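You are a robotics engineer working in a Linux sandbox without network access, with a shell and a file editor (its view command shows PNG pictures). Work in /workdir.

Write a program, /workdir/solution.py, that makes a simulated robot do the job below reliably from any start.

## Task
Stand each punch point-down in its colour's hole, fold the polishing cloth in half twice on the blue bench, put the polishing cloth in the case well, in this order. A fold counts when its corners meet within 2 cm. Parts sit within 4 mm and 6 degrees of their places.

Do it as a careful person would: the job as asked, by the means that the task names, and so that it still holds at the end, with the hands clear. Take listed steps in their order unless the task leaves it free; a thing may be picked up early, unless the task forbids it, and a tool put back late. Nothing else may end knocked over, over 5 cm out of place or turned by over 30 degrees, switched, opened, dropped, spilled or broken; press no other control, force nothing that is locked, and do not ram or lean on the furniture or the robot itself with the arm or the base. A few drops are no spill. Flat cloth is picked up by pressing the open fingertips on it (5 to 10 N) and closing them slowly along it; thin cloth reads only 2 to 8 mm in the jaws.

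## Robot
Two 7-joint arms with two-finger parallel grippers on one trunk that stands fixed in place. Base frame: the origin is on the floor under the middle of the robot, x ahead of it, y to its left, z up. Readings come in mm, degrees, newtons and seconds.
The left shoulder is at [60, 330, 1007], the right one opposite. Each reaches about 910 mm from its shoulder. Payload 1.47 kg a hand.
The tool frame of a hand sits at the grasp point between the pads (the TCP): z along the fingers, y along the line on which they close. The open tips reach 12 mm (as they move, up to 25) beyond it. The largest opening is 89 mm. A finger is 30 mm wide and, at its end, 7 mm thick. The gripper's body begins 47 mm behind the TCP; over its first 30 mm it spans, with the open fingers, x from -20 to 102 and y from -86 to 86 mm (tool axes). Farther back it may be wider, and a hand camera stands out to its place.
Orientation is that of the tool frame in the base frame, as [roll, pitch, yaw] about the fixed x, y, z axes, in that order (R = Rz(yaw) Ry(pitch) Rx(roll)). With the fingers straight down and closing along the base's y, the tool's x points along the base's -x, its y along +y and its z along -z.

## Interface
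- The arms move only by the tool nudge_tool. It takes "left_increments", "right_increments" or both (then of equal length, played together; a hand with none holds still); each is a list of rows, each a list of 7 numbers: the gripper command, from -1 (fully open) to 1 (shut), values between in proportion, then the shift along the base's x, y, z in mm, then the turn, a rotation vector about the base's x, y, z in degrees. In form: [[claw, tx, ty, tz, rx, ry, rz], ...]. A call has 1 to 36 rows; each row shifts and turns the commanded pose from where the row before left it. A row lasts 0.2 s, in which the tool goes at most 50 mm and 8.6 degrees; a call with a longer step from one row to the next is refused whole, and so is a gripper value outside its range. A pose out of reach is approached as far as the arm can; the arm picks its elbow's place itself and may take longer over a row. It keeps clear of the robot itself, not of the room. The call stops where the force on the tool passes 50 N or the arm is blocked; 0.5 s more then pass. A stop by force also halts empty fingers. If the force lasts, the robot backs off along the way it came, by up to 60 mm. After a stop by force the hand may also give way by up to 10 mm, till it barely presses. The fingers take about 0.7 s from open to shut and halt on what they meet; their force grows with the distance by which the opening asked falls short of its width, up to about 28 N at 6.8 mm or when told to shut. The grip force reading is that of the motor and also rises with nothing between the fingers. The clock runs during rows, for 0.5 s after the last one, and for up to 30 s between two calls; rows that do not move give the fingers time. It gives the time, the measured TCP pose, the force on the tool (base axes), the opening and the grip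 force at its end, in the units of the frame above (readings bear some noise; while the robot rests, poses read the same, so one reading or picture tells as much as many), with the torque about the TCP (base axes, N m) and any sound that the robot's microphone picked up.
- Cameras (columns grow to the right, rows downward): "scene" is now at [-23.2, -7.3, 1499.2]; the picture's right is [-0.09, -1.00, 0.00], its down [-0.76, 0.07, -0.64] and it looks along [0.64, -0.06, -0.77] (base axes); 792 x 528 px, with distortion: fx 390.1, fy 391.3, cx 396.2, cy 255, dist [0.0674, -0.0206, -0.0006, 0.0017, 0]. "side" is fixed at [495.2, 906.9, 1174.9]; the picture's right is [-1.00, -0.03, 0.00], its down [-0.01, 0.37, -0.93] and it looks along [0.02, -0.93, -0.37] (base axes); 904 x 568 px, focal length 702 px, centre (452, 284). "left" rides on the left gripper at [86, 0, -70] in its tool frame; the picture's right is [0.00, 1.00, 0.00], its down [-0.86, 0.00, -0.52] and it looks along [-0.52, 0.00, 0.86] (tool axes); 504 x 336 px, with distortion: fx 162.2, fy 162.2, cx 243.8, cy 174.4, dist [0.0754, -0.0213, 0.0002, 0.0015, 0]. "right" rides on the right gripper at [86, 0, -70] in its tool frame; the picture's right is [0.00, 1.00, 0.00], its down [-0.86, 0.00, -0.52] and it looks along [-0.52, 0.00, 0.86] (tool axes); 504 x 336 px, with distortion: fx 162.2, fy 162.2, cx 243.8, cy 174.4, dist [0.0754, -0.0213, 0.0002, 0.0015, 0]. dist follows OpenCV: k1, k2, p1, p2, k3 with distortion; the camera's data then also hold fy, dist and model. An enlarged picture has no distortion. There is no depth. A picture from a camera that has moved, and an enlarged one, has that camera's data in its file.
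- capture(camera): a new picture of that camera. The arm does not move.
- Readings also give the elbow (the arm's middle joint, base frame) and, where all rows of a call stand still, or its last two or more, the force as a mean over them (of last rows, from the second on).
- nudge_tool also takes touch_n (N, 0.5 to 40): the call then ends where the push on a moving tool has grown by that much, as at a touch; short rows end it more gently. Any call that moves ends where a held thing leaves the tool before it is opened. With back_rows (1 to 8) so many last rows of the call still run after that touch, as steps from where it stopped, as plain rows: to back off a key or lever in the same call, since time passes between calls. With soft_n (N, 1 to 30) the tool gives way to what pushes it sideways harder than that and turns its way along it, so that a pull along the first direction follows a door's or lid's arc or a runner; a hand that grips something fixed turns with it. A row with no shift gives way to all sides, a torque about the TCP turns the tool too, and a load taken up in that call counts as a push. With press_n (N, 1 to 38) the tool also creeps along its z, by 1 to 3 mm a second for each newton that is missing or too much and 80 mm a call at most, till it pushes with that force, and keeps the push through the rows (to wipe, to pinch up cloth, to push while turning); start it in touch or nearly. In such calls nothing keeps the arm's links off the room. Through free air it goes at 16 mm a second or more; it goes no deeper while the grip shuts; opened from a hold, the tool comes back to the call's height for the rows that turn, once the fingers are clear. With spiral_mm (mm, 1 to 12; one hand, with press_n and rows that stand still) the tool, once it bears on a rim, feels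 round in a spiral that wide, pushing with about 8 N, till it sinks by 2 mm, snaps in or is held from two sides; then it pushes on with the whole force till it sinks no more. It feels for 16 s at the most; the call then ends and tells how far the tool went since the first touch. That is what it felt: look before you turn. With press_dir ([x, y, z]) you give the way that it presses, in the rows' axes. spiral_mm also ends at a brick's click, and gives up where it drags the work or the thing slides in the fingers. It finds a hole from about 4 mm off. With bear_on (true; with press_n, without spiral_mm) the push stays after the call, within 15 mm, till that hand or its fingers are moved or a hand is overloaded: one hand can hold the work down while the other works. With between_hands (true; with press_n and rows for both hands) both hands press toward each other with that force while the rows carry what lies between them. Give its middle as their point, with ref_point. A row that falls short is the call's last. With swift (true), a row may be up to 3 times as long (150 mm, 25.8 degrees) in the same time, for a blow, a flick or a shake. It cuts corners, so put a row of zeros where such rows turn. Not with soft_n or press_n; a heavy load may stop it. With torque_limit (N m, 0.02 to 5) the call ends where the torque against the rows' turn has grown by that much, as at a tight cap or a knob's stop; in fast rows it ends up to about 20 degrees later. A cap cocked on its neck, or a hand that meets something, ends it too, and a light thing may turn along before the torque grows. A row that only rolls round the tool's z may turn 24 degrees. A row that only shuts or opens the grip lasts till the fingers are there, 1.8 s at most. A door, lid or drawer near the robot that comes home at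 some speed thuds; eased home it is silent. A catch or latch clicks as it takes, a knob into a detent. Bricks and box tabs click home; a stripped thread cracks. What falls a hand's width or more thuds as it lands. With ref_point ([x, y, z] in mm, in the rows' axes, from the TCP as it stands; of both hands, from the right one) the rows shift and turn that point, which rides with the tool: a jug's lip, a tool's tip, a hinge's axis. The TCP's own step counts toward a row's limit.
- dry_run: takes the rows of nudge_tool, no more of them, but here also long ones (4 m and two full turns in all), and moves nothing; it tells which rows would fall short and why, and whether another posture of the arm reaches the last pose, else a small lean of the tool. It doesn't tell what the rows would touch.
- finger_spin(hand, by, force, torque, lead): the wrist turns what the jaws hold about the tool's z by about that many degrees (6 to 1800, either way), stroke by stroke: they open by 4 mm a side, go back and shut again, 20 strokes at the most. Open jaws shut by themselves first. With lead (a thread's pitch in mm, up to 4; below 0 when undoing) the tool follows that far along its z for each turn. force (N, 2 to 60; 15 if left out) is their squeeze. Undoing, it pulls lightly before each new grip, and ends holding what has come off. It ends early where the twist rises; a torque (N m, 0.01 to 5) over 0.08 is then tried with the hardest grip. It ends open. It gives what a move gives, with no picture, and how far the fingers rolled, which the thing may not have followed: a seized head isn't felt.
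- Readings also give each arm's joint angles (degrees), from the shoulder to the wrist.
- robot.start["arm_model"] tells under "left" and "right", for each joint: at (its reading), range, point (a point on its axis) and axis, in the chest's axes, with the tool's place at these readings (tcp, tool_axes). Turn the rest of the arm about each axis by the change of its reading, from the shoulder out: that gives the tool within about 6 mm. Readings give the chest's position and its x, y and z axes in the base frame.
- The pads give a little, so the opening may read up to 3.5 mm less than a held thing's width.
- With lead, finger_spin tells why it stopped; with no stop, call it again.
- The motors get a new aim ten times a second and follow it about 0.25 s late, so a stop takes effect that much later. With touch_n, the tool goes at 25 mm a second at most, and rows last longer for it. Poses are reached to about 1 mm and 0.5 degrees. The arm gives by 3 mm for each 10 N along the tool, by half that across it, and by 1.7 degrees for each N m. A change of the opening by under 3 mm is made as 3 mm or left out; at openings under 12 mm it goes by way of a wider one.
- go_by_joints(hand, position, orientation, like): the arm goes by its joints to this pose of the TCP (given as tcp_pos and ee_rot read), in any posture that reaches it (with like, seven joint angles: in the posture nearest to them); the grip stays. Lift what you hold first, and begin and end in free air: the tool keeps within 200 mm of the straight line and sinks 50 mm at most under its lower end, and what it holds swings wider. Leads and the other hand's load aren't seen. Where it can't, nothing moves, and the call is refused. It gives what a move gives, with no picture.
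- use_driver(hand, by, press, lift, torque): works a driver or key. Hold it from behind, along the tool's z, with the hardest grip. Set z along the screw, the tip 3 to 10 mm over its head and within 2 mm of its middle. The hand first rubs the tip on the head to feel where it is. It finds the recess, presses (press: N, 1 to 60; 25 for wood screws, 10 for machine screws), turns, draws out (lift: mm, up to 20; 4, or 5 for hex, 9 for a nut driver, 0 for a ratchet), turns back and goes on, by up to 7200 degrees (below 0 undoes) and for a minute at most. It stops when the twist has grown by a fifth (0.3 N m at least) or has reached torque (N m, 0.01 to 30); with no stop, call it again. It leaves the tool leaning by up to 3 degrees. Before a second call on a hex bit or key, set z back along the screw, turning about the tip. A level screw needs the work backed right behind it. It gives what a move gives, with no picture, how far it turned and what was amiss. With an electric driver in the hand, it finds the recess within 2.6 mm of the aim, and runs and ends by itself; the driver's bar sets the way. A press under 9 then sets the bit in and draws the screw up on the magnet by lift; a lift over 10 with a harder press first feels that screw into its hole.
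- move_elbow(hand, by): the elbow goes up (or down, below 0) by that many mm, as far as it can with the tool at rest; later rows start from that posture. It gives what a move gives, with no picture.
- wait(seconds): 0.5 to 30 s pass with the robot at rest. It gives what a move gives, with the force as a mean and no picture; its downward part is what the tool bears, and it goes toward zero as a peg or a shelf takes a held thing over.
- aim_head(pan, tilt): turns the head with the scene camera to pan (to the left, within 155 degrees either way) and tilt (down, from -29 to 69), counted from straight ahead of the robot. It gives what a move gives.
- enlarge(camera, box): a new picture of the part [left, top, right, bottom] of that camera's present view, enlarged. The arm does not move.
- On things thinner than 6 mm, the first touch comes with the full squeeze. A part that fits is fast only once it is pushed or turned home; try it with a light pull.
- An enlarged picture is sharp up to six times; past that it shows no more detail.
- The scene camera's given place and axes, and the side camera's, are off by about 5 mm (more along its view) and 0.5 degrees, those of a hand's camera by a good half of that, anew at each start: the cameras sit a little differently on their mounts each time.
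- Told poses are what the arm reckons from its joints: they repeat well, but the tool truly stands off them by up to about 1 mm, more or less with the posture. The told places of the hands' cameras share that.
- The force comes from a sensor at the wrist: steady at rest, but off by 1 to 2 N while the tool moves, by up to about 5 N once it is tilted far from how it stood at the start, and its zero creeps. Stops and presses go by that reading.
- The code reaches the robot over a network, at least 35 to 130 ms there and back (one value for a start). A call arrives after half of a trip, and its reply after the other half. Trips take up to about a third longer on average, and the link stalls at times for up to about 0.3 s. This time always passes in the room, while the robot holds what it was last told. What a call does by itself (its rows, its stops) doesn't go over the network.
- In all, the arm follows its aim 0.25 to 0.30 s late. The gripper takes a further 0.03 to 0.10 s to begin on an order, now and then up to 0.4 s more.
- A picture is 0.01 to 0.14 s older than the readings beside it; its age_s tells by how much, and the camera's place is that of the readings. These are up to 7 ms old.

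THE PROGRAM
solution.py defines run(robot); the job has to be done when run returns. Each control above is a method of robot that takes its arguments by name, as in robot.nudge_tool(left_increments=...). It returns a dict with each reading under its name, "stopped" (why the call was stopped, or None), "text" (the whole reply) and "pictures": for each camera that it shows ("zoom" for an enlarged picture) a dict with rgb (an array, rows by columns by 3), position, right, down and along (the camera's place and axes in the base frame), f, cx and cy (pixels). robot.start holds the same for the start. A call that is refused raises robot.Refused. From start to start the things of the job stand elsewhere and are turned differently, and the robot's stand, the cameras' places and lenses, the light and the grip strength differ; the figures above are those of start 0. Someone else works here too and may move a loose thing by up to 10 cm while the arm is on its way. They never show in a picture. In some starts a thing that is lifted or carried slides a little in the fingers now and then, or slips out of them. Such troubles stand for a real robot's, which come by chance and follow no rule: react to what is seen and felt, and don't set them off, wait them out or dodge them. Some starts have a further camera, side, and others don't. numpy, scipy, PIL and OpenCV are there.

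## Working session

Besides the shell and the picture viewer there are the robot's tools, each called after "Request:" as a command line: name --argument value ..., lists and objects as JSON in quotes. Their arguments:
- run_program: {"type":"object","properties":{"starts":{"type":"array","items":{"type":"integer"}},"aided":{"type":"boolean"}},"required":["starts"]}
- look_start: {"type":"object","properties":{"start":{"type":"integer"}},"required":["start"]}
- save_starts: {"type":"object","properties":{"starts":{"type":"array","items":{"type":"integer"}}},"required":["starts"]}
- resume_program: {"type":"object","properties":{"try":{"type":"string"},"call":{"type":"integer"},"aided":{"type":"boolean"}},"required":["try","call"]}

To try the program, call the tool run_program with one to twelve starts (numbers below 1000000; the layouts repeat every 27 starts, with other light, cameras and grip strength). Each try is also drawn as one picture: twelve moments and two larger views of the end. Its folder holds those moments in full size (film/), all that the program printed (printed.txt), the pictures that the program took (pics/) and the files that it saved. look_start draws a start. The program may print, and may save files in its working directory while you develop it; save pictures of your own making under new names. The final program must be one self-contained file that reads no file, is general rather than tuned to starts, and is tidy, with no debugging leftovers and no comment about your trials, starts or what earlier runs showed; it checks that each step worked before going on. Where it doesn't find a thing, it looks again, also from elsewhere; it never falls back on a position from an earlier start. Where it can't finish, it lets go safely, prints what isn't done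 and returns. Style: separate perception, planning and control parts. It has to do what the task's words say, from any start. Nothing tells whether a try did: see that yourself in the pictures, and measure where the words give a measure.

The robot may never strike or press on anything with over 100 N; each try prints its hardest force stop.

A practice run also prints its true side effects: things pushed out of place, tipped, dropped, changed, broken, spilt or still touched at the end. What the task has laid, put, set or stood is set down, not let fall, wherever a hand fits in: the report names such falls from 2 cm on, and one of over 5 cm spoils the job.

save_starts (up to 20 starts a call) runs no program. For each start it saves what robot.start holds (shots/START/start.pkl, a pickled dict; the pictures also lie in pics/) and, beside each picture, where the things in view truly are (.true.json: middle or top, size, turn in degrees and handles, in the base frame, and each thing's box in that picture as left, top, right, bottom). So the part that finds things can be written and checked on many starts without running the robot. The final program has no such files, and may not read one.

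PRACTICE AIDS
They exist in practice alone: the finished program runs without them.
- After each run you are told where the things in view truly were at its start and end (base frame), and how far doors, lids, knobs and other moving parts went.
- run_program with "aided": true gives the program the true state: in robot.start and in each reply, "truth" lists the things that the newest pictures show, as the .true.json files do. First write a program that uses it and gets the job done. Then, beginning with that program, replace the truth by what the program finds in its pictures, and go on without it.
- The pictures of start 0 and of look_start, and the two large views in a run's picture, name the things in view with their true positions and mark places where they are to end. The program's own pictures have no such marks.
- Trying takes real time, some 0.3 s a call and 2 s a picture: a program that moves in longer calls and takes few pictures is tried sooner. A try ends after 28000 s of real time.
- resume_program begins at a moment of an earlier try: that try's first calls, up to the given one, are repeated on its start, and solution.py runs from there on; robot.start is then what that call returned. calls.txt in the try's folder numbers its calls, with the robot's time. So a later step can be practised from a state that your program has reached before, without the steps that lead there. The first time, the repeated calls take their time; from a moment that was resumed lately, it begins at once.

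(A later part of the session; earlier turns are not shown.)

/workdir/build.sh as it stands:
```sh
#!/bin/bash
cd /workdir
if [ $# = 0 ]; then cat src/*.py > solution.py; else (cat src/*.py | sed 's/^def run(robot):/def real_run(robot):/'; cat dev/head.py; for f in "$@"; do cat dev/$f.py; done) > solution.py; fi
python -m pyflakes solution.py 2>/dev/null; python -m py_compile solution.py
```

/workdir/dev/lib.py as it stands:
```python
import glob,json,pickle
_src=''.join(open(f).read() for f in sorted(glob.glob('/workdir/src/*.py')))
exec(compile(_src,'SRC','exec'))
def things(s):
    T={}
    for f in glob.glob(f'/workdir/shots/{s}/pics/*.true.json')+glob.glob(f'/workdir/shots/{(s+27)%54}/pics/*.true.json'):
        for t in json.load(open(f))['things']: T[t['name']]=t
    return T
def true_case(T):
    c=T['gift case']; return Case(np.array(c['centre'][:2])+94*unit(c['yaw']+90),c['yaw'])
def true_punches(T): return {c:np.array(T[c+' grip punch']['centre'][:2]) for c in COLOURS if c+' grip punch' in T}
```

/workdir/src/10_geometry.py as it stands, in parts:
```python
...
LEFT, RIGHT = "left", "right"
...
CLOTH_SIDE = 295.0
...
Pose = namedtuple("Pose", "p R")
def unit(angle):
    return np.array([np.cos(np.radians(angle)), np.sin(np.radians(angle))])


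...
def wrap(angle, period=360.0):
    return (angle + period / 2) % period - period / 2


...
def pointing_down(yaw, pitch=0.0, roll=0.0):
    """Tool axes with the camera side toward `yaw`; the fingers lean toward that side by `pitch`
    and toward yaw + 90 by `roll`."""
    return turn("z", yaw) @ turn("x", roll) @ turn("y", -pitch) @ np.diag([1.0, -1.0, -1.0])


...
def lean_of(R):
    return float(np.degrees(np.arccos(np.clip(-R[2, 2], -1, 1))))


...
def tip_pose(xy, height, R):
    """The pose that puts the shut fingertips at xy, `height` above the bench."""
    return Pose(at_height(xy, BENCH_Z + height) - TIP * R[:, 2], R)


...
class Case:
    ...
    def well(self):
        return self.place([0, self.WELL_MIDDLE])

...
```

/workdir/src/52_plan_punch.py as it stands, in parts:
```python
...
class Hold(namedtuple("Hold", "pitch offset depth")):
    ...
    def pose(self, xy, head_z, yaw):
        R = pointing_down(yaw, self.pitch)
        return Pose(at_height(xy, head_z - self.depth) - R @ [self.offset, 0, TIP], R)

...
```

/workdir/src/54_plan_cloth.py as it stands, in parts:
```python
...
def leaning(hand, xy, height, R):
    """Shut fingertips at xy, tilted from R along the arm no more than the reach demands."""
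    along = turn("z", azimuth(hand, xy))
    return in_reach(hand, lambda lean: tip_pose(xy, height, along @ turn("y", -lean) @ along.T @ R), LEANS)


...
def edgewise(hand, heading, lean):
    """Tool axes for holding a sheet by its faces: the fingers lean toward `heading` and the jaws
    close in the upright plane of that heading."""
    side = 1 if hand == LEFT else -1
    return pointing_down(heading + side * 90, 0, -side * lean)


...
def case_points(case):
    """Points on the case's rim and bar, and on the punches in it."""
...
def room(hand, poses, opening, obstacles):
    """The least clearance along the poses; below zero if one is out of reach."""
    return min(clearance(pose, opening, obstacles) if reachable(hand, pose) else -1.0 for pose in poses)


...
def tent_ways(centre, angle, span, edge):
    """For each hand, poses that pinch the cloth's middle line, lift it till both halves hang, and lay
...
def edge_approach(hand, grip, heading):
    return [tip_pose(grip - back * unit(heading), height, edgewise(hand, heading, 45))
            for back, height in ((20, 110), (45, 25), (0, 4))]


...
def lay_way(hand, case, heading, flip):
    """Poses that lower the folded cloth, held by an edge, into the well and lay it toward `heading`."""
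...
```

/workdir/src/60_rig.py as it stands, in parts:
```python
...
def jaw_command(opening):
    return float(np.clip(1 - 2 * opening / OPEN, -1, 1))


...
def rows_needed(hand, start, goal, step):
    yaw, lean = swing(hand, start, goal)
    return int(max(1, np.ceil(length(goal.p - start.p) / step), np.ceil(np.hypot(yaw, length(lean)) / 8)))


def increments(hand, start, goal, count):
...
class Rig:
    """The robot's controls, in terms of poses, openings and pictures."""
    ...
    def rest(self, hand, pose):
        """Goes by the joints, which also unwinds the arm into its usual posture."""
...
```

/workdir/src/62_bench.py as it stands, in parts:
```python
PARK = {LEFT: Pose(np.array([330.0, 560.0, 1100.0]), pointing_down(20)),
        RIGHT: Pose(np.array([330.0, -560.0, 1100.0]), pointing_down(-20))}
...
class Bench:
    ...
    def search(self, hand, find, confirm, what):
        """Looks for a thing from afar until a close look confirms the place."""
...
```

```bash
cd /workdir && cat > /tmp/q.py <<'E'
exec(open('/workdir/dev/lib.py').read())
for s in range(27):
    T=things(s); c=true_case(T); xe=T['blue bench']['top'][0]-423
    obstacles, half = case_points(c), CLOTH_SIDE / 2
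    out=[]
    for angle,x in((-33,205),(-33,170),(-45,205)):
        for y in range(100,400,5):
            centre=np.array([xe+x,c.left_end+y])
            inside = (obstacles[:, :2] - centre) @ np.array([unit(angle), unit(angle + 90)]).T
            if np.abs(inside).max(1).min()<half+15: continue
            w=tent_ways(centre,angle,259,xe)[RIGHT]
            if room(RIGHT,w,60,obstacles)>15: break
        out.append('y %d pitch %.0f max %.0f'%(centre[1],lean_of(w[0].R),max(lean_of(q.R) for q in w)))
    K=T['polishing cloth']['centre']
    print(s,xe,'le %.0f'%c.left_end,'well',c.well.round(),'ang %.0f'%c.angle,' | '.join(out),K[:2])
E
python /tmp/q.py
```

```text
0 332.0 le 216 well [577.  37.] ang -21 y 431 pitch 19 max 25 | y 456 pitch 20 max 25 | y 426 pitch 20 max 34 [578.0, 357.0]
1 332.0 le 57 well [699. -45.] ang -178 y 272 pitch 0 max 0 | y 272 pitch 0 max 0 | y 267 pitch 0 max 0 [505.0, 218.0]
2 332.0 le 160 well [649. -36.] ang 60 y 355 pitch 5 max 10 | y 300 pitch 0 max 0 | y 325 pitch 0 max 11 [595.0, 313.0]
3 382.0 le 100 well [658. -77.] ang 76 y 309 pitch 4 max 8 | y 319 pitch 0 max 5 | y 324 pitch 6 max 15 [538.0, 262.0]
4 332.0 le 90 well [710. -26.] ang 172 y 310 pitch 0 max 2 | y 275 pitch 0 max 0 | y 285 pitch 0 max 3 [552.0, 258.0]
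5 382.0 le 117 well [654. -49.] ang -103 y 332 pitch 7 max 11 | y 342 pitch 4 max 8 | y 342 pitch 9 max 19 [555.0, 295.0]
6 332.0 le 224 well [693. 103.] ang 170 y 443 pitch 22 max 28 | y 428 pitch 14 max 20 | y 428 pitch 21 max 35 [549.0, 434.0]
7 332.0 le 191 well [713.   1.] ang 66 y 316 pitch 0 max 3 | y 291 pitch 0 max 0 | y 311 pitch 0 max 8 [580.0, 359.0]
8 432.0 le 72 well [705. -79.] ang 92 y 291 pitch 8 max 12 | y 291 pitch 3 max 7 | y 296 pitch 8 max 15 [677.0, 242.0]
9 382.0 le 81 well [726. -86.] ang 104 y 265 pitch 0 max 1 | y 260 pitch 0 max 0 | y 265 pitch 0 max 4 [548.0, 296.0]
10 332.0 le 75 well [ 746. -119.] ang 33 y 174 pitch 0 max 0 | y 174 pitch 0 max 0 | y 174 pitch 0 max 0 [514.0, 234.0]
11 232.0 le 113 well [676. -63.] ang -19 y 212 pitch 0 max 0 | y 212 pitch 0 max 0 | y 212 pitch 0 max 0 [444.0, 318.0]
12 382.0 le 206 well [718.  46.] ang 85 y 430 pitch 27 max 29 | y 430 pitch 21 max 24 | y 430 pitch 28 max 40 [531.0, 357.0]
13 332.0 le 149 well [609.  -5.] ang -153 y 313 pitch 0 max 2 | y 298 pitch 0 max 0 | y 298 pitch 0 max 6 [495.0, 351.0]
14 282.0 le 97 well [ 610. -103.] ang -47 y 257 pitch 0 max 0 | y 222 pitch 0 max 0 | y 217 pitch 0 max 0 [402.0, 262.0]
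15 332.0 le 137 well [597.  21.] ang 172 y 342 pitch 2 max 7 | y 347 pitch 0 max 4 | y 357 pitch 6 max 17 [478.0, 325.0]
16 382.0 le 93 well [693. -30.] ang -169 y 283 pitch 0 max 4 | y 273 pitch 0 max 0 | y 273 pitch 0 max 6 [531.0, 209.0]
17 332.0 le 59 well [ 754. -141.] ang 45 y 158 pitch 0 max 0 | y 158 pitch 0 max 0 | y 158 pitch 0 max 0 [546.0, 232.0]
18 332.0 le 213 well [667.  75.] ang 162 y 428 pitch 19 max 24 | y 433 pitch 15 max 20 | y 428 pitch 20 max 34 [565.0, 397.0]
19 282.0 le 218 well [574.  64.] ang 8 y 423 pitch 12 max 19 | y 413 pitch 6 max 13 | y 418 pitch 12 max 28 [519.0, 358.0]
20 332.0 le 218 well [682. 118.] ang 179 y 437 pitch 21 max 26 | y 442 pitch 17 max 22 | y 447 pitch 25 max 40 [476.0, 340.0]
21 332.0 le 165 well [630.  -9.] ang 134 y 380 pitch 9 max 14 | y 345 pitch 0 max 4 | y 340 pitch 2 max 14 [542.0, 345.0]
22 332.0 le 83 well [616. -40.] ang 169 y 288 pitch 0 max 0 | y 293 pitch 0 max 0 | y 303 pitch 0 max 6 [512.0, 340.0]
23 332.0 le 126 well [674. -75.] ang 48 y 255 pitch 0 max 0 | y 225 pitch 0 max 0 | y 225 pitch 0 max 0 [550.0, 266.0]
24 332.0 le 51 well [ 602. -132.] ang -24 y 251 pitch 0 max 0 | y 266 pitch 0 max 0 | y 276 pitch 0 max 1 [484.0, 274.0]
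25 332.0 le 31 well [709. -88.] ang 171 y 255 pitch 0 max 0 | y 215 pitch 0 max 0 | y 220 pitch 0 max 0 [511.0, 237.0]
26 332.0 le 151 well [622. -26.] ang -125 y 315 pitch 0 max 3 | y 265 pitch 0 max 0 | y 290 pitch 0 max 4 [548.0, 299.0]
```

```bash
cd /workdir && cat > /tmp/q.py <<'E'
exec(open('/workdir/dev/lib.py').read())
for s in range(27):
    T=things(s); case=true_case(T); xe=T['blue bench']['top'][0]-423
    obstacles=case_points(case); out=[]
    for hand, heading in product((LEFT, RIGHT), (case.angle, case.angle + 180)):
        way = lay_way(hand, case, heading, 0)
        skew = max(np.degrees(np.arcsin(abs(pose.R[2, 0]))) for pose in way[1:])
        free = min(room(hand, way, 0, obstacles), room(hand, way[-1:], 50, obstacles))
        out.append('%s %4.0f sk %2.0f ln %2.0f fr %3.0f'%(hand[0],wrap(heading),skew,lean_of(way[-1].R),free))
    B=T['blue bench']
    print('%2d'%s,int(xe),case.well.round(),' | '.join(out), B['top'][:2],B.get('size'))
E
python /tmp/q.py
```

```text
 0 332 [577.  37.] l  -21 sk  0 ln 15 fr   5 | l  159 sk  1 ln  8 fr  25 | r  -21 sk  2 ln 15 fr  -1 | r  159 sk  5 ln 12 fr   5 [755.0, 150.0] [1560.0, 810.0]
 1 332 [699. -45.] l -178 sk 18 ln 25 fr  29 | l    2 sk 14 ln 15 fr  27 | r -178 sk  9 ln 15 fr   4 | r    2 sk  7 ln 15 fr   5 [755.0, 50.0] [1560.0, 810.0]
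 2 332 [649. -36.] l   60 sk  6 ln 15 fr  -1 | l -120 sk  7 ln 15 fr  17 | r   60 sk  6 ln 15 fr  28 | r -120 sk  9 ln  9 fr   0 [755.0, 100.0] [1560.0, 810.0]
 3 382 [658. -77.] l   76 sk 18 ln 19 fr  -1 | l -104 sk 16 ln 16 fr  21 | r   76 sk  4 ln 15 fr  28 | r -104 sk  8 ln 11 fr   0 [805.0, 50.0] [1560.0, 810.0]
 4 332 [710. -26.] l  172 sk 12 ln 25 fr  20 | l   -8 sk 10 ln 15 fr  27 | r  172 sk 15 ln 20 fr   0 | r   -8 sk 12 ln 15 fr   4 [755.0, 100.0] [1560.0, 810.0]
 5 382 [654. -49.] l -103 sk 13 ln 15 fr   5 | l   77 sk 15 ln 17 fr  -1 | r -103 sk  9 ln 11 fr  35 | r   77 sk  6 ln 15 fr   5 [805.0, 100.0] [1560.0, 810.0]
 6 332 [693. 103.] l  170 sk  4 ln  9 fr   9 | l  -10 sk  2 ln 15 fr  27 | r  170 sk 26 ln 31 fr   0 | r  -10 sk 21 ln 15 fr   0 [755.0, 200.0] [1560.0, 810.0]
 7 332 [713.   1.] l   66 sk 14 ln 19 fr  -1 | l -114 sk 15 ln 19 fr   0 | r   66 sk 15 ln 15 fr  28 | r -114 sk 19 ln 23 fr   0 [755.0, 150.0] [1560.0, 810.0]
 8 432 [705. -79.] l   92 sk 28 ln 29 fr  -1 | l  -88 sk 24 ln 17 fr  14 | r   92 sk 10 ln 15 fr  28 | r  -88 sk 12 ln 15 fr  -1 [855.0, 50.0] [1560.0, 810.0]
 9 382 [726. -86.] l  104 sk 30 ln 38 fr   0 | l  -76 sk 25 ln 19 fr   8 | r  104 sk 11 ln 16 fr  17 | r  -76 sk 11 ln 17 fr  -1 [805.0, 50.0] [1560.0, 810.0]
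10 332 [ 746. -119.] l   33 sk 38 ln 32 fr  -1 | l -147 sk 45 ln 48 fr   0 | r   33 sk  6 ln 15 fr  28 | r -147 sk  8 ln 20 fr   0 [755.0, 0.0] [1560.0, 810.0]
11 232 [676. -63.] l  -19 sk  6 ln 15 fr   5 | l  161 sk  8 ln 23 fr   8 | r  -19 sk  8 ln 15 fr  28 | r  161 sk 11 ln 11 fr  12 [655.0, 50.0] [1560.0, 810.0]
12 382 [718.  46.] l   85 sk 17 ln 18 fr  -1 | l  -95 sk 15 ln 15 fr  23 | r   85 sk 22 ln 17 fr  21 | r  -95 sk 27 ln 28 fr  -1 [805.0, 150.0] [1560.0, 810.0]
13 332 [609.  -5.] l -153 sk  6 ln 12 fr   9 | l   27 sk  3 ln 15 fr  -1 | r -153 sk  1 ln  1 fr  25 | r   27 sk  1 ln 15 fr   5 [755.0, 100.0] [1560.0, 810.0]
14 282 [ 610. -103.] l  -47 sk  3 ln 15 fr   5 | l  133 sk  4 ln 15 fr  35 | r  -47 sk  0 ln 15 fr  -1 | r  133 sk  0 ln 15 fr   5 [705.0, 50.0] [1560.0, 810.0]
15 332 [597.  21.] l  172 sk  4 ln  6 fr   8 | l   -8 sk  2 ln 15 fr  27 | r  172 sk  7 ln  9 fr  11 | r   -8 sk  4 ln 15 fr   5 [755.0, 150.0] [1560.0, 810.0]
16 382 [693. -30.] l -169 sk 19 ln 22 fr  30 | l   11 sk 15 ln 15 fr  27 | r -169 sk  7 ln 16 fr  11 | r   11 sk  5 ln 15 fr   5 [805.0, 50.0] [1560.0, 810.0]
17 332 [ 754. -141.] l   45 sk 44 ln 43 fr  -1 | l -135 sk 53 ln 53 fr   0 | r   45 sk 11 ln 15 fr  28 | r -135 sk 14 ln 20 fr   0 [755.0, 50.0] [1560.0, 810.0]
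18 332 [667.  75.] l  162 sk  2 ln  6 fr   7 | l  -18 sk  1 ln 15 fr  27 | r  162 sk 21 ln 22 fr   0 | r  -18 sk 17 ln 15 fr   0 [755.0, 150.0] [1560.0, 810.0]
19 282 [574.  64.] l    8 sk  0 ln 15 fr   5 | l -172 sk  0 ln 15 fr  27 | r    8 sk  4 ln 15 fr  28 | r -172 sk  7 ln  7 fr   5 [705.0, 150.0] [1560.0, 810.0]
20 332 [682. 118.] l  179 sk  5 ln  6 fr  10 | l   -1 sk  4 ln 15 fr  27 | r  179 sk 23 ln 32 fr   0 | r   -1 sk 19 ln 15 fr   0 [755.0, 150.0] [1560.0, 810.0]
21 332 [630.  -9.] l  134 sk  5 ln  7 fr   0 | l  -46 sk  3 ln 15 fr  27 | r  134 sk  3 ln 14 fr  21 | r  -46 sk  2 ln 15 fr  -1 [755.0, 150.0] [1560.0, 810.0]
22 332 [616. -40.] l  169 sk  7 ln  9 fr  13 | l  -11 sk  5 ln 15 fr  27 | r  169 sk  5 ln  9 fr  16 | r  -11 sk  2 ln 15 fr   5 [755.0, 100.0] [1560.0, 810.0]
23 332 [674. -75.] l   48 sk 16 ln 19 fr  -1 | l -132 sk 18 ln 21 fr   0 | r   48 sk  5 ln 15 fr  28 | r -132 sk  8 ln  9 fr   0 [755.0, 50.0] [1560.0, 810.0]
24 332 [ 602. -132.] l  -24 sk  6 ln 15 fr   5 | l  156 sk  8 ln 18 fr   7 | r  -24 sk  0 ln 15 fr  28 | r  156 sk  0 ln 15 fr   5 [755.0, 50.0] [1560.0, 810.0]
25 332 [709. -88.] l  171 sk 16 ln 34 fr  23 | l   -9 sk 14 ln 15 fr  27 | r  171 sk 11 ln 13 fr   1 | r   -9 sk  8 ln 15 fr   5 [755.0, 0.0] [1560.0, 810.0]
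26 332 [622. -26.] l -125 sk  0 ln 15 fr   5 | l   55 sk  2 ln 15 fr  -1 | r -125 sk  6 ln  6 fr  40 | r   55 sk  3 ln 15 fr   5 [755.0, 100.0] [1560.0, 810.0]
```

```bash
cd /workdir && cat > dev/d1.py <<'E'
def dry(S,rig,hand,poses,op=0):
    rows=[]; at=rig.pose(hand)
    for g in poses:
        n=max(1,int(np.ceil(rows_needed(hand,at,g,60)/2))); rows+=[[jaw_command(op),*map(float,r)] for r in increments(hand,at,g,n)]; at=g
    r=S.dry_run(**{hand+'_increments':rows}); return r['text']
def trial(S):
    global WRIST_NEAR
    rig=Rig(S); rig.rest(RIGHT,PARK[RIGHT]); rig.rest(LEFT,PARK[LEFT])
    for WRIST_NEAR in (150,200):
      for xe in (232,282):
        for y in (420,370,330):
            W=[leaning(LEFT,np.array([xe+15.,yy]),h,pointing_down(10)) for yy,h in((600,200),(600,0),(480,0),(y,0))]
            print(WRIST_NEAR,xe,y,'lean %.0f'%lean_of(W[-1].R),dry(S,rig,LEFT,W)[:150].replace('\n',' '))
    for xe in (232,282,332,382,432):
        for y in (140,180,220,260,300,340):
            W=edge_approach(RIGHT,np.array([xe-9.,y]),0); W=[Pose(W[0].p+[0,0,120],W[0].R)]+W
            print('R',xe,y,dry(S,rig,RIGHT,W,80)[:170].replace('\n',' '))
    for xe in (232,282,332,382,432):
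        for y in (480,540,580,620):
            W=edge_approach(LEFT,np.array([xe-9.,y]),0); W=[Pose(W[0].p+[0,0,120],W[0].R)]+W
            print('L',xe,y,dry(S,rig,LEFT,W,80)[:170].replace('\n',' '))
E
./build.sh d1
```

```text
(no output)
```

Request:
run_program --starts '[11]' --aided true

```text
start 11: the program ran to its end; ended at 11 s after 64 calls; force stops 0; side effects: none; picture: runs/028_start11/film.png
truly, at the start (base frame, mm): gift case middle [682.0, -45.0, 771.0], turned -19.0 degrees; white grip punch middle [537.0, -319.0, 802.0], turned -79.0 degrees; yellow grip punch middle [415.0, -343.0, 804.0], turned -79.0 degrees; orange grip punch middle [598.0, -307.0, 806.0], turned -79.0 degrees; red grip punch middle [476.0, -331.0, 808.0], turned -79.0 degrees; pink grip punch middle [628.0, -300.0, 810.0], turned -79.0 degrees; purple grip punch middle [385.0, -350.0, 812.0], turned -79.0 degrees; blue grip punch middle [507.0, -325.0, 814.0], turned -79.0 degrees; green grip punch middle [567.0, -313.0, 816.0], turned -79.0 degrees; black grip punch middle [446.0, -337.0, 818.0], turned -79.0 degrees; polishing cloth middle [444.0, 318.0, 754.0], its own corners [[483.0, 384.0, 741.0], [532.0, 310.0, 741.0], [490.0, 206.0, 741.0], [294.0, 366.0, 741.0]], 42% lying open; blue bench top [655.0, 50.0, 740.0], turned -90.0 degrees; case well top [676.0, -63.0, 746.0], turned -19.0 degrees
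truly, at the end (base frame, mm): gift case middle [682.0, -45.0, 771.0], turned -19.0 degrees; white grip punch middle [537.0, -319.0, 802.0], turned -79.0 degrees; yellow grip punch middle [415.0, -343.0, 804.0], turned -79.0 degrees; orange grip punch middle [598.0, -307.0, 806.0], turned -79.0 degrees; red grip punch middle [476.0, -331.0, 808.0], turned -79.0 degrees; pink grip punch middle [628.0, -300.0, 810.0], turned -79.0 degrees; purple grip punch middle [385.0, -350.0, 812.0], turned -79.0 degrees; blue grip punch middle [507.0, -325.0, 814.0], turned -79.0 degrees; green grip punch middle [567.0, -313.0, 816.0], turned -79.0 degrees; black grip punch middle [446.0, -337.0, 818.0], turned -79.0 degrees; polishing cloth middle [444.0, 318.0, 754.0], its own corners [[483.0, 384.0, 741.0], [532.0, 310.0, 741.0], [490.0, 206.0, 741.0], [294.0, 366.0, 741.0]], 42% lying open; blue bench top [655.0, 50.0, 740.0], turned -90.0 degrees; case well top [676.0, -63.0, 746.0], turned -19.0 degrees; tempering block middle [507.0, -325.0, 771.0], turned 11.0 degrees
 right hand would fall short: row 8 (row 8: the arm would meet the robot's body; short by 66.0 mm and 0.0 degrees; another posture of the arm reaches the last pose)
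R 382 180 right hand would fall short: row 9 (row 9: the arm would meet the robot's body; short by 66.0 mm and 0.0 degrees; another posture of the arm reaches the last pose)
R 382 220 right hand would fall short: row 8, 9, 10 (row 8: the arm would meet the other arm; short by 30.0 mm and 0.0 degrees; another posture of the arm reaches the last pose)
R 382 260 right hand would fall short: row 8, 9, 10 (row 8: the arm would meet the other arm; short by 79.0 mm and 0.0 degrees; another posture of the arm reaches the last pose)
R 382 300 right hand would fall short: row 9, 10, 11 (row 9: the arm would meet the other arm; short by 100.0 mm and 0.0 degrees; another posture of the arm reaches the last pose)
R 382 340 right hand would fall short: row 9, 10, 11 (row 9: the arm would meet the other arm; short by 119.0 mm and 0.0 degrees; another posture of the arm reaches the last pose)
R 432 140 every row is in reach
R 432 180 every row is in reach
R 432 220 every row is in reach
R 432 260 every row is in reach
R 432 300 every row is in reach
R 432 340 right hand would fall short: row 10 (row 10: the arm would meet the other arm; short by 22.0 mm and 0.0 degrees; another posture of the arm reaches the last pose)
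L 232 480 left hand would fall short: row 7, 8, 9 (row 7: joint 2, 4 at its end (1 is at the shoulder); short by 41.0 mm and 0.0 degrees; another posture of the arm reaches the las
L 232 540 every row is in reach
L 232 580 every row is in reach
L 232 620 every row is in reach
L 282 480 left hand would fall short: row 7, 8, 9 (row 7: the arm would meet the robot's body; short by 67.0 mm and 0.0 degrees; no clear posture reaches the last pose from here; i
L 282 540 every row is in reach
L 282 580 every row is in reach
L 282 620 every row is in reach
L 332 480 left hand would fall short: row 7, 8, 9 (row 7: joint 2, 4 at its end (1 is at the shoulder); short by 47.0 mm and 0.0 degrees; another posture of the arm reaches the las
L 332 540 every row is in reach
L 332 580 every row is in reach
L 332 620 every row is in reach
L 382 480 every row is in reach
L 382 540 every row is in reach
L 382 580 every row is in reach
L 382 620 every row is in reach
L 432 480 every row is in reach
L 432 540 every row is in reach
L 432 580 every row is in reach
L 432 620 every row is in reach
sim 7.3 real 81 calls 64
```

```bash
cd /workdir && head -36 runs/028_start11/printed.txt | sed 's/hand would fall short//; s/; another posture.*//; s/and 0.0 degrees//' | cut -c1-130
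```

```text
150 232 420 lean 4 every row is in reach
150 232 370 lean 8 every row is in reach
150 232 330 lean 8 every row is in reach
150 282 420 lean 0 every row is in reach
150 282 370 lean 0 every row is in reach
150 282 330 lean 0 every row is in reach
200 232 420 lean 14 every row is in reach
200 232 370 lean 18 every row is in reach
200 232 330 lean 19 every row is in reach
200 282 420 lean 5 every row is in reach
200 282 370 lean 8 every row is in reach
200 282 330 lean 8 every row is in reach
R 232 140 right : row 7, 8, 9, 10 (row 7: the arm would meet the robot's body; short by 11.0 mm and 1.0 degrees; no clear posture 
R 232 180 right : row 7, 8, 9, 10 (row 7: the arm would meet the other arm; short by 36.0 mm and 4.0 degrees; no clear posture rea
R 232 220 right : row 7, 8, 9, 10 (row 7: the arm would meet the other arm; short by 64.0 mm and 7.0 degrees; no clear posture rea
R 232 260 right : row 7, 8, 9, 10 (row 7: the arm would meet the other arm; short by 91.0 mm and 9.0 degrees; no clear posture rea
R 232 300 right : row 7, 8, 9, 10, 11 (row 7: the arm would meet the other arm; short by 11.0 mm and 1.0 degrees; no clear posture
R 232 340 right : row 7, 8, 9, 10, 11 (row 7: the arm would meet the other arm; short by 29.0 mm and 3.0 degrees; no clear posture
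R 282 140 right : row 7, 8, 9 (row 7: the arm would meet the robot's body; short by 59.0 mm 
R 282 180 right : row 7, 8, 9, 10 (row 7: the arm would meet the other arm; short by 10.0 mm and 1.0 degrees; no clear posture rea
R 282 220 right : row 7, 8, 9, 10 (row 7: the arm would meet the other arm; short by 33.0 mm and 3.0 degrees; no clear posture rea
R 282 260 right : row 7, 8, 9, 10 (row 7: the arm would meet the other arm; short by 59.0 mm and 6.0 degrees; no clear posture rea
R 282 300 right : row 8, 9, 10, 11 (row 8: the arm would meet the other arm; short by 85.0 mm and 8.0 degrees; no clear posture re
R 282 340 right : row 8, 9, 10, 11 (row 8: the arm would meet the other arm; short by 110.0 mm and 10.0 degrees; no clear posture 
R 332 140 right : row 7, 8, 9 (row 7: the arm would meet the robot's body; short by 30.0 mm 
R 332 180 right : row 8, 9, 10 (row 8: the arm would meet the other arm; short by 84.0 mm 
R 332 220 right : row 7, 8, 9, 10 (row 7: the arm would meet the other arm; short by 7.0 mm and 1.0 degrees; no clear posture reac
R 332 260 right : row 7, 8, 9, 10 (row 7: the arm would meet the other arm; short by 27.0 mm and 3.0 degrees; no clear posture rea
R 332 300 right : row 8, 9, 10, 11 (row 8: the arm would meet the other arm; short by 47.0 mm and 4.0 degrees; no clear posture re
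R 332 340 right : row 8, 9, 10, 11 (row 8: the arm would meet the other arm; short by 59.0 mm and 5.0 degrees; no clear posture re
R 382 140 right : row 8 (row 8: the arm would meet the robot's body; short by 66.0 mm 
R 382 180 right : row 9 (row 9: the arm would meet the robot's body; short by 66.0 mm 
R 382 220 right : row 8, 9, 10 (row 8: the arm would meet the other arm; short by 30.0 mm 
R 382 260 right : row 8, 9, 10 (row 8: the arm would meet the other arm; short by 79.0 mm 
R 382 300 right : row 9, 10, 11 (row 9: the arm would meet the other arm; short by 100.0 mm 
R 382 340 right : row 9, 10, 11 (row 9: the arm would meet the other arm; short by 119.0 mm 
```

```bash
cd /workdir && cat dev/c9.py | cut -c1-260; cat runs/021_start16/printed.txt | cut -c1-200; cat runs/020_start16/printed.txt | cut -c1-200
```

```text
def diamond(pic,c):
    O=outline(pic,c); return {k:O[np.argmax(O@unit(a))] for k,a in(('M',0),('A',-90),('B',90),('C',180))}
def stroke(b,p,d,yaw,press=8,h='left'):
    b.path(h,[pose(h,p,z,yaw) for z in(60,25)],w=0,step=48); b.path(h,[pose(h,p,3,yaw)],step=8)
    b.nudge(**{h+'_increments':[[1,0,0,0,0,0,0]]*3+[[1,*(d/3),0,0,0,0]]*3},press_n=press); b.show(h,'stroke')
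def push(b,D,xe,over,h='left'):
    u=(D['M']-D['C']); a=ang(u); u=unit(a); w=70
    p=D['M']-u*(w/2-15); d=xe-over-D['C'][0]
    b.path(h,[pose(h,p+u*25,60,a),pose(h,p+u*25,-1,a)],w=w,step=40)
    b.path(h,[pose(h,p,-1,a),pose(h,p+[d,0],-1,a)],step=12); b.show(h,'pushed')
    b.path(h,[pose(h,p+[d+12,0],-1,a)])
def edge_grip(b,h,c,xe,psi,theta=45):
    R=down(psi-90,0,90-theta); z=R[:,2]; e=unit(psi)
    x=xe-4-15*abs(e[1]); q=c+e*(x-c[0]-0)/e[0]; q[1]=c[1]+(q[1]-c[1])*.5; tip=np.array([*q,Z+5]); p=tip-TIP*z
    b.path(h,[(p-[*(e*90),-120],R),(p-[*(e*70),-5],R)],w=80,step=48); b.path(h,[(p,R)],step=25); b.cap(h,'egrip')
    b.nudge(**{h+'_increments':[[gcmd(w),0,0,0,0,0,0] for w in np.linspace(70,10,5)]+[[1,0,0,0,0,0,0]]}); b.grip[h]=1; b.show(h,'gripped'); b.cap(h,'egrip')
    return q
def lay(b,T,h,q,psi,L=178):
    W_=T['case well']; c=np.array(W_['top'][:2]); t=W_['yaw']+90
    sg=min((1,-1),key=lambda s:abs(wrap(t+45*s-azim(h,c)))); beta=t+45*sg; e=unit(beta); M=c+e*104; y=near(beta-90,psi-90)
    P=lambda l,z,dy: pose(h,M-e*l,z+6,y-sg*dy,True)
    b.path(h,[tp(q+unit(psi)*20,70,psi-90,0,35),pose(h,q+unit(psi)*90,230,psi-90,True)],step=25); peek(b,'chang',q+unit(psi)*90,140)
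    b.path(h,[P(30,260,35),P(5,L+8,35)],step=35); peek(b,'cwell',c,160)
    b.path(h,[P(55,L-45,15),P(110,L-95,0),P(160,28,0),P(L,7,0)],step=18); peek(b,'claid',c,160)
    b.hold(h,30); b.path(h,[P(L+8,50,0),P(L,150,0),tp(c-[30,0],280,30,25)],w=30); b.hold(h,89)
    b.zoom_on(h,ring(c,160,Z),'well'); t=cloth_truth(b); print('well',corners(t),t['lies_open'],t['top_z']); b.save()
[[463, 195, 743], [511, 486, 743], [514, 484, 741], [467, 196, 741]] max 295 755.0
gathered 93.8 l [617, 327] 767.9 F [-0.7, 0.3, 10.4] w 11.7 9.6
pinched tilt 0 99.9 l [616, 326] 767.4 F [0.8, -0.3, 4.6] w 4.7 8.3
regrip 102.2 l [616, 326] 767.7 F [0.1, 0.0, 0.5] w 3.9 28.0
shang55 [[334, 289, 778], [358, 279, 780], [348, 277, 779], [335, 275, 776]] max 26
shang70 [[325, 259, 786], [345, 249, 789], [342, 249, 787], [333, 245, 786]] max 23
shang85 [[351, 247, 791], [379, 259, 795], [379, 256, 792], [368, 247, 792]] max 31
shang60 [[327, 286, 783], [356, 269, 783], [343, 266, 783], [331, 275, 781]] max 34
slaid [[452, 319, 743], [456, 290, 741], [454, 302, 743], [449, 311, 743]] max 29
fold2 120.6 (152) [[452, 318, 743], [456, 290, 741], [454, 302, 743], [449, 311, 743]] 0.28 766.0
  d01 28 d12 12 d23 10 d30 8 d02 16 d13 22
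[[451, 282, 742], [450, 264, 741], [452, 268, 742], [448, 258, 743]] max 24 766.0
stroke 115.4 l [539, 178] 769.1 F [-5.2, 1.0, 20.3] w 0.0 22.8
SHORT left [539. 178. 829.] [536.3 179.6 817.8] [3.1, 18.2, 15.0, 120.9, -7.4, 41.6, -22.0]
dabA [[450, 279, 745], [448, 267, 741], [450, 272, 742], [445, 261, 743]] max 19
759.0
stroke 123.5 l [566, 332] 769.1 F [-3.4, -0.2, 18.6] w 0.0 22.4
SHORT left [566. 332. 829.] [562.3 332.4 816.8] [3.1, 18.2, -3.3, 120.5, 1.2, 41.2, 44.2]
dabB [[452, 280, 745], [450, 270, 741], [452, 274, 742], [447, 264, 743]] max 17
759.0
 129.1 l [500, 246] 769.5 F [0.3, 1.5, 4.1] w 0.0 22.1
drag [[451, 268, 745], [450, 258, 741], [452, 261, 742], [447, 251, 743]] max 18
759.0
SHORT left [385. 258. 801.] [400.2 258.  812.1] [4.5, 20.4, 25.0, 177.0, 29.0, -66.2, 0.2]
SHORT left [359. 258. 794.] [389.6 257.2 808.1] [96.9, 59.7, -58.9, 180.3, 2.8, -68.3, 67.7]
```

```bash
cd /workdir && grep -l cwell runs/0*/printed.txt; for f in $(grep -l cwell runs/0*/printed.txt); do cut -c1-200 $f; done; ls dev/c*.py -la --time-style=full-iso | cut -c30-; cat runs/025_start16/printed.txt | cut -c1-200
```

```text
runs/017_start16/printed.txt
runs/018_start16/printed.txt
runs/019_start16/printed.txt
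gathered 82.8 l [613, 309] 767.7 F [-0.3, -0.1, 4.7] w 9.8 1.8
pinched tilt 0 84.3 l [612, 309] 767.9 F [0.2, 0.3, 0.8] w 4.7 17.0
shang [[340, 263, 777], [368, 252, 780], [359, 245, 777], [345, 240, 774]] max 30
slaid [[450, 274, 741], [451, 255, 741], [453, 254, 743], [448, 246, 743]] max 28
fold2 98.8 (107) [[451, 274, 741], [452, 255, 741], [453, 254, 743], [448, 246, 743]] 0.29 764.0
  d01 19 d12 2 d23 9 d30 28 d02 20 d13 10
dab 103.5 l [563, 333] 769.0 F [-2.8, 0.0, 10.7] w 0.0 23.0
dabbed 105.6 (129) [[451, 273, 741], [452, 255, 741], [453, 255, 743], [448, 246, 743]] 0.29 764.0
  d01 18 d12 2 d23 10 d30 27 d02 18 d13 10
B [600.97570504 293.49897136] 40.169578552246094 (160.935546875, 162.31495666503906)
gathered 113.5 l [605, 294] 769.9 F [-0.1, -0.2, 8.5] w 11.7 8.7
pinched tilt 0 114.9 l [604, 294] 772.0 F [0.6, -0.2, 5.8] w 7.4 25.0
cpinch [[472, 281, 745], [464, 264, 741], [464, 263, 742], [461, 255, 743]] max 28
chang [[525, 252, 815], [557, 339, 792], [551, 278, 741], [534, 277, 741]] max 96
cwell [[463, -70, 788], [485, -54, 759], [537, 77, 765], [498, -45, 741]] max 166
claid [[631, -14, 762], [613, -20, 757], [542, 53, 785], [535, -111, 762]] max 166
well [[626, -16, 764], [612, -20, 755], [541, 53, 784], [535, -111, 762]] max 166 0.32 795.0
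[[456, 184, 742], [508, 476, 743], [513, 473, 741], [464, 184, 741]] max 297 758.0
dab 79.7 l [593, 224] 754.4 F [-2.6, 0.7, 13.9] w 89.7 1.3
SHORT left [620. 396. 785.] [618.1 396.9 777.1] [-16.8, 32.8, 11.0, 105.5, -8.8, 42.9, -11.2]
dab 83.8 l [623, 396] 754.6 F [-2.4, -0.3, 12.8] w 90.1 2.1
ironed 86.0 (30) [[463, 195, 743], [511, 486, 743], [514, 484, 741], [467, 196, 741]] 0.51 755.0
  d01 295 d12 4 d23 292 d30 5 d02 293 d13 293
gathered 93.9 l [623, 326] 768.4 F [-0.5, 0.2, 6.5] w 12.1 7.7
pinched tilt 0 95.7 l [622, 326] 767.5 F [0.3, 0.0, 2.6] w 3.5 27.8
shang [[343, 260, 777], [362, 254, 778], [356, 244, 776], [345, 239, 773]] max 23
slaid [[451, 282, 742], [450, 264, 741], [452, 268, 742], [448, 258, 743]] max 24
fold2 109.8 (149) [[451, 282, 742], [450, 264, 741], [452, 268, 742], [448, 258, 743]] 0.28 766.0
  d01 18 d12 5 d23 11 d30 24 d02 14 d13 7
edge [481.75093725 209.99509776] 217.38145446777344 (159.52040100097656, 159.99359130859375)
gathered 116.5 l [528, 240] 770.6 F [-2.9, -2.3, 13.2] w 17.9 6.2
pinched 117.9 l [528, 241] 772.7 F [-1.6, -0.4, 9.6] w 13.7 26.1
cpinch [[497, 306, 789], [474, 263, 759], [482, 281, 768], [479, 270, 761]] max 57
SHORT left [568. 272. 955.] [564.9 273.1 948.8] [-2.6, 8.7, 9.5, 109.5, -1.6, 62.4, -44.7]
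chang [[526, 335, 959], [508, 299, 924], [518, 315, 938], [516, 302, 936]] max 53
SHORT left [781. -14. 910.] [709.3  81.5 954.8] [18.4, 61.0, 10.8, 25.9, -9.4, 93.4, -47.2]
cwell [[694, 152, 965], [663, 123, 928], [677, 136, 941], [672, 125, 942]] max 56
SHORT left [649. -40. 779.] [709.3  78.9 951. ] [19.2, 62.1, 8.6, 24.3, -7.5, 93.8, -48.0]
claid [[694, 150, 961], [664, 121, 924], [678, 134, 938], [672, 122, 939]] max 56
well [[694, 162, 767], [631, 115, 741], [622, 120, 741], [713, 149, 776]] max 102 0.22 836.0
[[451, 282, 742], [450, 264, 741], [452, 268, 742], [448, 258, 743]] max 24 766.0
stroke 115.4 l [543, 180] 769.2 F [-1.8, 1.7, 8.6] w 0.0 22.6
stroked 118.1 (24) [[452, 277, 745], [449, 265, 741], [452, 269, 742], [447, 258, 743]] 0.28 759.0
  d01 13 d12 5 d23 12 d30 20 d02 9 d13 8
pushed 123.5 l [542, 240] 765.0 F [0.3, 0.1, 0.0] w 69.8 0.2
pushed 126.5 (46) [[375, 240, 745], [377, 228, 741], [378, 232, 742], [376, 221, 743]] 0.28 760.0
  d01 13 d12 4 d23 11 d30 19 d02 9 d13 7
gripped 138.4 r [363, 235] 758.8 F [-13.9, -8.2, 0.3] w 12.5 22.3
SHORT right [466. 275. 993.] [476.4 276.1 996.9] [-105.9, -39.4, 151.1, 69.1, 23.1, 52.5, 109.4]
chang [[480, 281, 985], [483, 272, 982], [483, 275, 981], [487, 264, 985]] max 18
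cwell [[770, -90, 942], [763, -90, 938], [766, -90, 937], [754, -95, 937]] max 17
claid [[633, 9, 767], [627, 4, 768], [629, 6, 765], [623, -5, 770]] max 17
well [[615, 16, 756], [597, 21, 747], [600, 17, 749], [598, 4, 751]] max 21 0.27 771.0
 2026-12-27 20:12:11.334021811 +0000 dev/c2.py
 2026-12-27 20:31:04.058069587 +0000 dev/c3.py
 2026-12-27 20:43:22.094100716 +0000 dev/c4.py
 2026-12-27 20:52:24.239490442 +0000 dev/c5.py
 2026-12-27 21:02:17.245558703 +0000 dev/c6.py
 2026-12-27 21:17:56.002188190 +0000 dev/c7.py
 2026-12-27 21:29:54.022218475 +0000 dev/c8.py
 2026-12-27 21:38:12.466239499 +0000 dev/c9.py
 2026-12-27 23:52:08.522590537 +0000 dev/ch.py
 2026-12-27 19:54:50.427125895 +0000 dev/cl.py
#3 73 fold1 [[456, 184, 742], [508, 476, 743], [513, 473, 741], [464, 184, 741]] open 0.51 top 758.0 d [297, 6, 293, 8, 295, 295]
edge 375.0
#3 73 box [547.2, 319.3] -9.9 [149.4, 304.5]
STOPPED 6 77.6 stopped in row 1 (left hand): the held thing left the tool; the commanded pose is now the measured one
STOPPED 9 81.5 stopped in row 1 (left hand): the held thing left the tool; the commanded pose is now the measured one
#11 84 ironed [[461, 185, 743], [515, 473, 743], [516, 472, 741], [465, 185, 741]] open 0.52 top 746.0 d [293, 2, 291, 4, 292, 292]
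#11 84 box [554.9, 317.5] -10.3 [152.1, 298.1]
#17 94 lane [[663, 529, 743], [372, 529, 743], [373, 531, 741], [661, 532, 741]] open 0.51 top 746.0 d [291, 3, 288, 4, 290, 289]
#17 94 box [509.7, 602.3] 0.0 [298.8, 149.8]
edge 373.6666666666667
grip #19 107.2 l [365.0, 602.3, 759.6] F [-10.1, -0.5, 0.2] w 3.5 10.8
#21 107 grip [[663, 530, 743], [368, 530, 747], [370, 532, 743], [661, 533, 741]] open 0.52 top 756.0 d [295, 5, 291, 4, 293, 293]
#23 110 up [[663, 529, 743], [540, 554, 867], [496, 532, 879], [661, 533, 741]] open 0.31 top 886.0 d [176, 51, 215, 5, 215, 176]
#25 113 over [[663, 529, 743], [642, 536, 784], [623, 531, 797], [661, 533, 741]] open 0.27 top 806.0 d [47, 24, 68, 5, 67, 47]
 #25 112.6 l [620.3, 600.6, 814.1] F [0.3, 0.1, -0.3] w 2.7 9.8
end 271.9653335256743 29.684522142760954
#28 114 down [[663, 530, 743], [651, 534, 757], [641, 533, 764], [661, 533, 741]] open 0.27 top 770.0 d [19, 12, 30, 4, 31, 19]
 #28 113.8 l [634.4, 602.8, 778.8] F [0.3, 0.1, -0.1] w 2.7 10.0
#32 119 fold2 [[663, 529, 743], [654, 531, 744], [648, 531, 746], [661, 533, 741]] open 0.27 top 758.0 d [9, 6, 14, 5, 15, 8]
#32 119 box [582.7, 601.1] 0.0 [150.4, 154.0]
sim 119.2 real 150 calls 32
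```

```bash
cd /workdir && cat > dev/d1.py <<'E'
import re
def dry(S,rig,hand,poses,op=0):
    rows=[]; at=rig.pose(hand)
    for g in poses:
        n=max(1,int(np.ceil(rows_needed(hand,at,g,60)/2))); rows+=[[jaw_command(op),*map(float,r)] for r in increments(hand,at,g,n)]; at=g
    t=S.dry_run(**{hand+'_increments':rows})['text']
    if 'every row' in t: return 'ok   '
    m=re.search(r'short by ([\d.]+)',t); return ('B' if 'body' in t else 'A' if 'other arm' in t else 'J')+'%-4d'%float(m.group(1))
def trial(S):
    rig=Rig(S); rig.rest(RIGHT,PARK[RIGHT]); rig.rest(LEFT,PARK[LEFT])
    Y=(-100,-20,60,130,200,270); print('             ',Y)
    for xe in (282,332,382):
      for lean in (32,45):
        for psi in (0,15,30):
            out=[]
            for y in Y:
                W=[tip_pose(np.array([xe-9.,y])-back*unit(psi),h,edgewise(RIGHT,psi,lean)) for back,h in((0,230),(10,110),(25,25),(0,4))]
                out.append(dry(S,rig,RIGHT,W,80))
            print(xe,lean,'%2d'%psi,' '.join(out))
E
./build.sh d1
```

```text
(no output)
```

Request:
run_program --starts '[10]' --aided true

```text
start 10: the program ran to its end; ended at 21 s after 110 calls; force stops 0; side effects: none; picture: runs/029_start10/film.png
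truly, at the start (base frame, mm): gift case middle [736.0, -103.0, 771.0], turned 33.0 degrees; white grip punch middle [686.0, -450.0, 802.0], turned -108.0 degrees; yellow grip punch middle [569.0, -412.0, 804.0], turned -108.0 degrees; orange grip punch middle [745.0, -469.0, 806.0], turned -108.0 degrees; red grip punch middle [627.0, -431.0, 808.0], turned -108.0 degrees; pink grip punch middle [775.0, -479.0, 810.0], turned -108.0 degrees; purple grip punch middle [539.0, -402.0, 812.0], turned -108.0 degrees; blue grip punch middle [657.0, -441.0, 814.0], turned -108.0 degrees; green grip punch middle [716.0, -460.0, 816.0], turned -108.0 degrees; black grip punch middle [598.0, -421.0, 818.0], turned -108.0 degrees; polishing cloth middle [514.0, 234.0, 755.0], its own corners [[527.0, 286.0, 742.0], [600.0, 268.0, 742.0], [607.0, 159.0, 741.0], [376.0, 210.0, 741.0]], 40% lying open; blue bench top [755.0, 0.0, 740.0], turned -90.0 degrees; case well top [746.0, -119.0, 746.0], turned 33.0 degrees
truly, at the end (base frame, mm): gift case middle [736.0, -103.0, 771.0], turned 33.0 degrees; white grip punch middle [686.0, -450.0, 802.0], turned -108.0 degrees; yellow grip punch middle [569.0, -412.0, 804.0], turned -108.0 degrees; orange grip punch middle [745.0, -469.0, 806.0], turned -108.0 degrees; red grip punch middle [627.0, -431.0, 808.0], turned -108.0 degrees; pink grip punch middle [775.0, -479.0, 810.0], turned -108.0 degrees; purple grip punch middle [539.0, -402.0, 812.0], turned -108.0 degrees; blue grip punch middle [657.0, -441.0, 814.0], turned -108.0 degrees; green grip punch middle [716.0, -460.0, 816.0], turned -108.0 degrees; black grip punch middle [598.0, -421.0, 818.0], turned -108.0 degrees; polishing cloth middle [514.0, 234.0, 755.0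], its own corners [[527.0, 286.0, 742.0], [600.0, 268.0, 742.0], [607.0, 159.0, 741.0], [376.0, 210.0, 741.0]], 40% lying open; case well top [746.0, -119.0, 746.0], turned 33.0 degrees
              (-100, -20, 60, 130, 200, 270)
282 32  0 B54   ok    ok    ok    A54   A43  
282 32 15 B43   ok    ok    ok    ok    A20  
282 32 30 B39   B31   ok    ok    ok    A86  
282 45  0 B40   B5    B31   B30   A12   A54  
282 45 15 J41   B9    ok    B40   B15   A27  
282 45 30 J11   B16   ok    B10   B43   A28  
332 32  0 B43   ok    ok    ok    A36   A5   
332 32 15 B43   ok    ok    ok    ok    A47  
332 32 30 ok    ok    ok    ok    ok    ok   
332 45  0 B25   ok    B43   B20   A33   A19  
332 45 15 B20   B71   ok    B31   B47   A36  
332 45 30 J54   B10   ok    ok    ok    ok   
382 32  0 ok    ok    ok    ok    ok    ok   
382 32 15 B22   ok    ok    ok    ok    ok   
382 32 30 ok    ok    ok    ok    ok    ok   
382 45  0 B10   ok    B9    B32   A65   A30  
382 45 15 B17   ok    ok    ok    ok    A61  
382 45 30 ok    ok    ok    ok    ok    ok   
sim 7.2 real 190 calls 110
```

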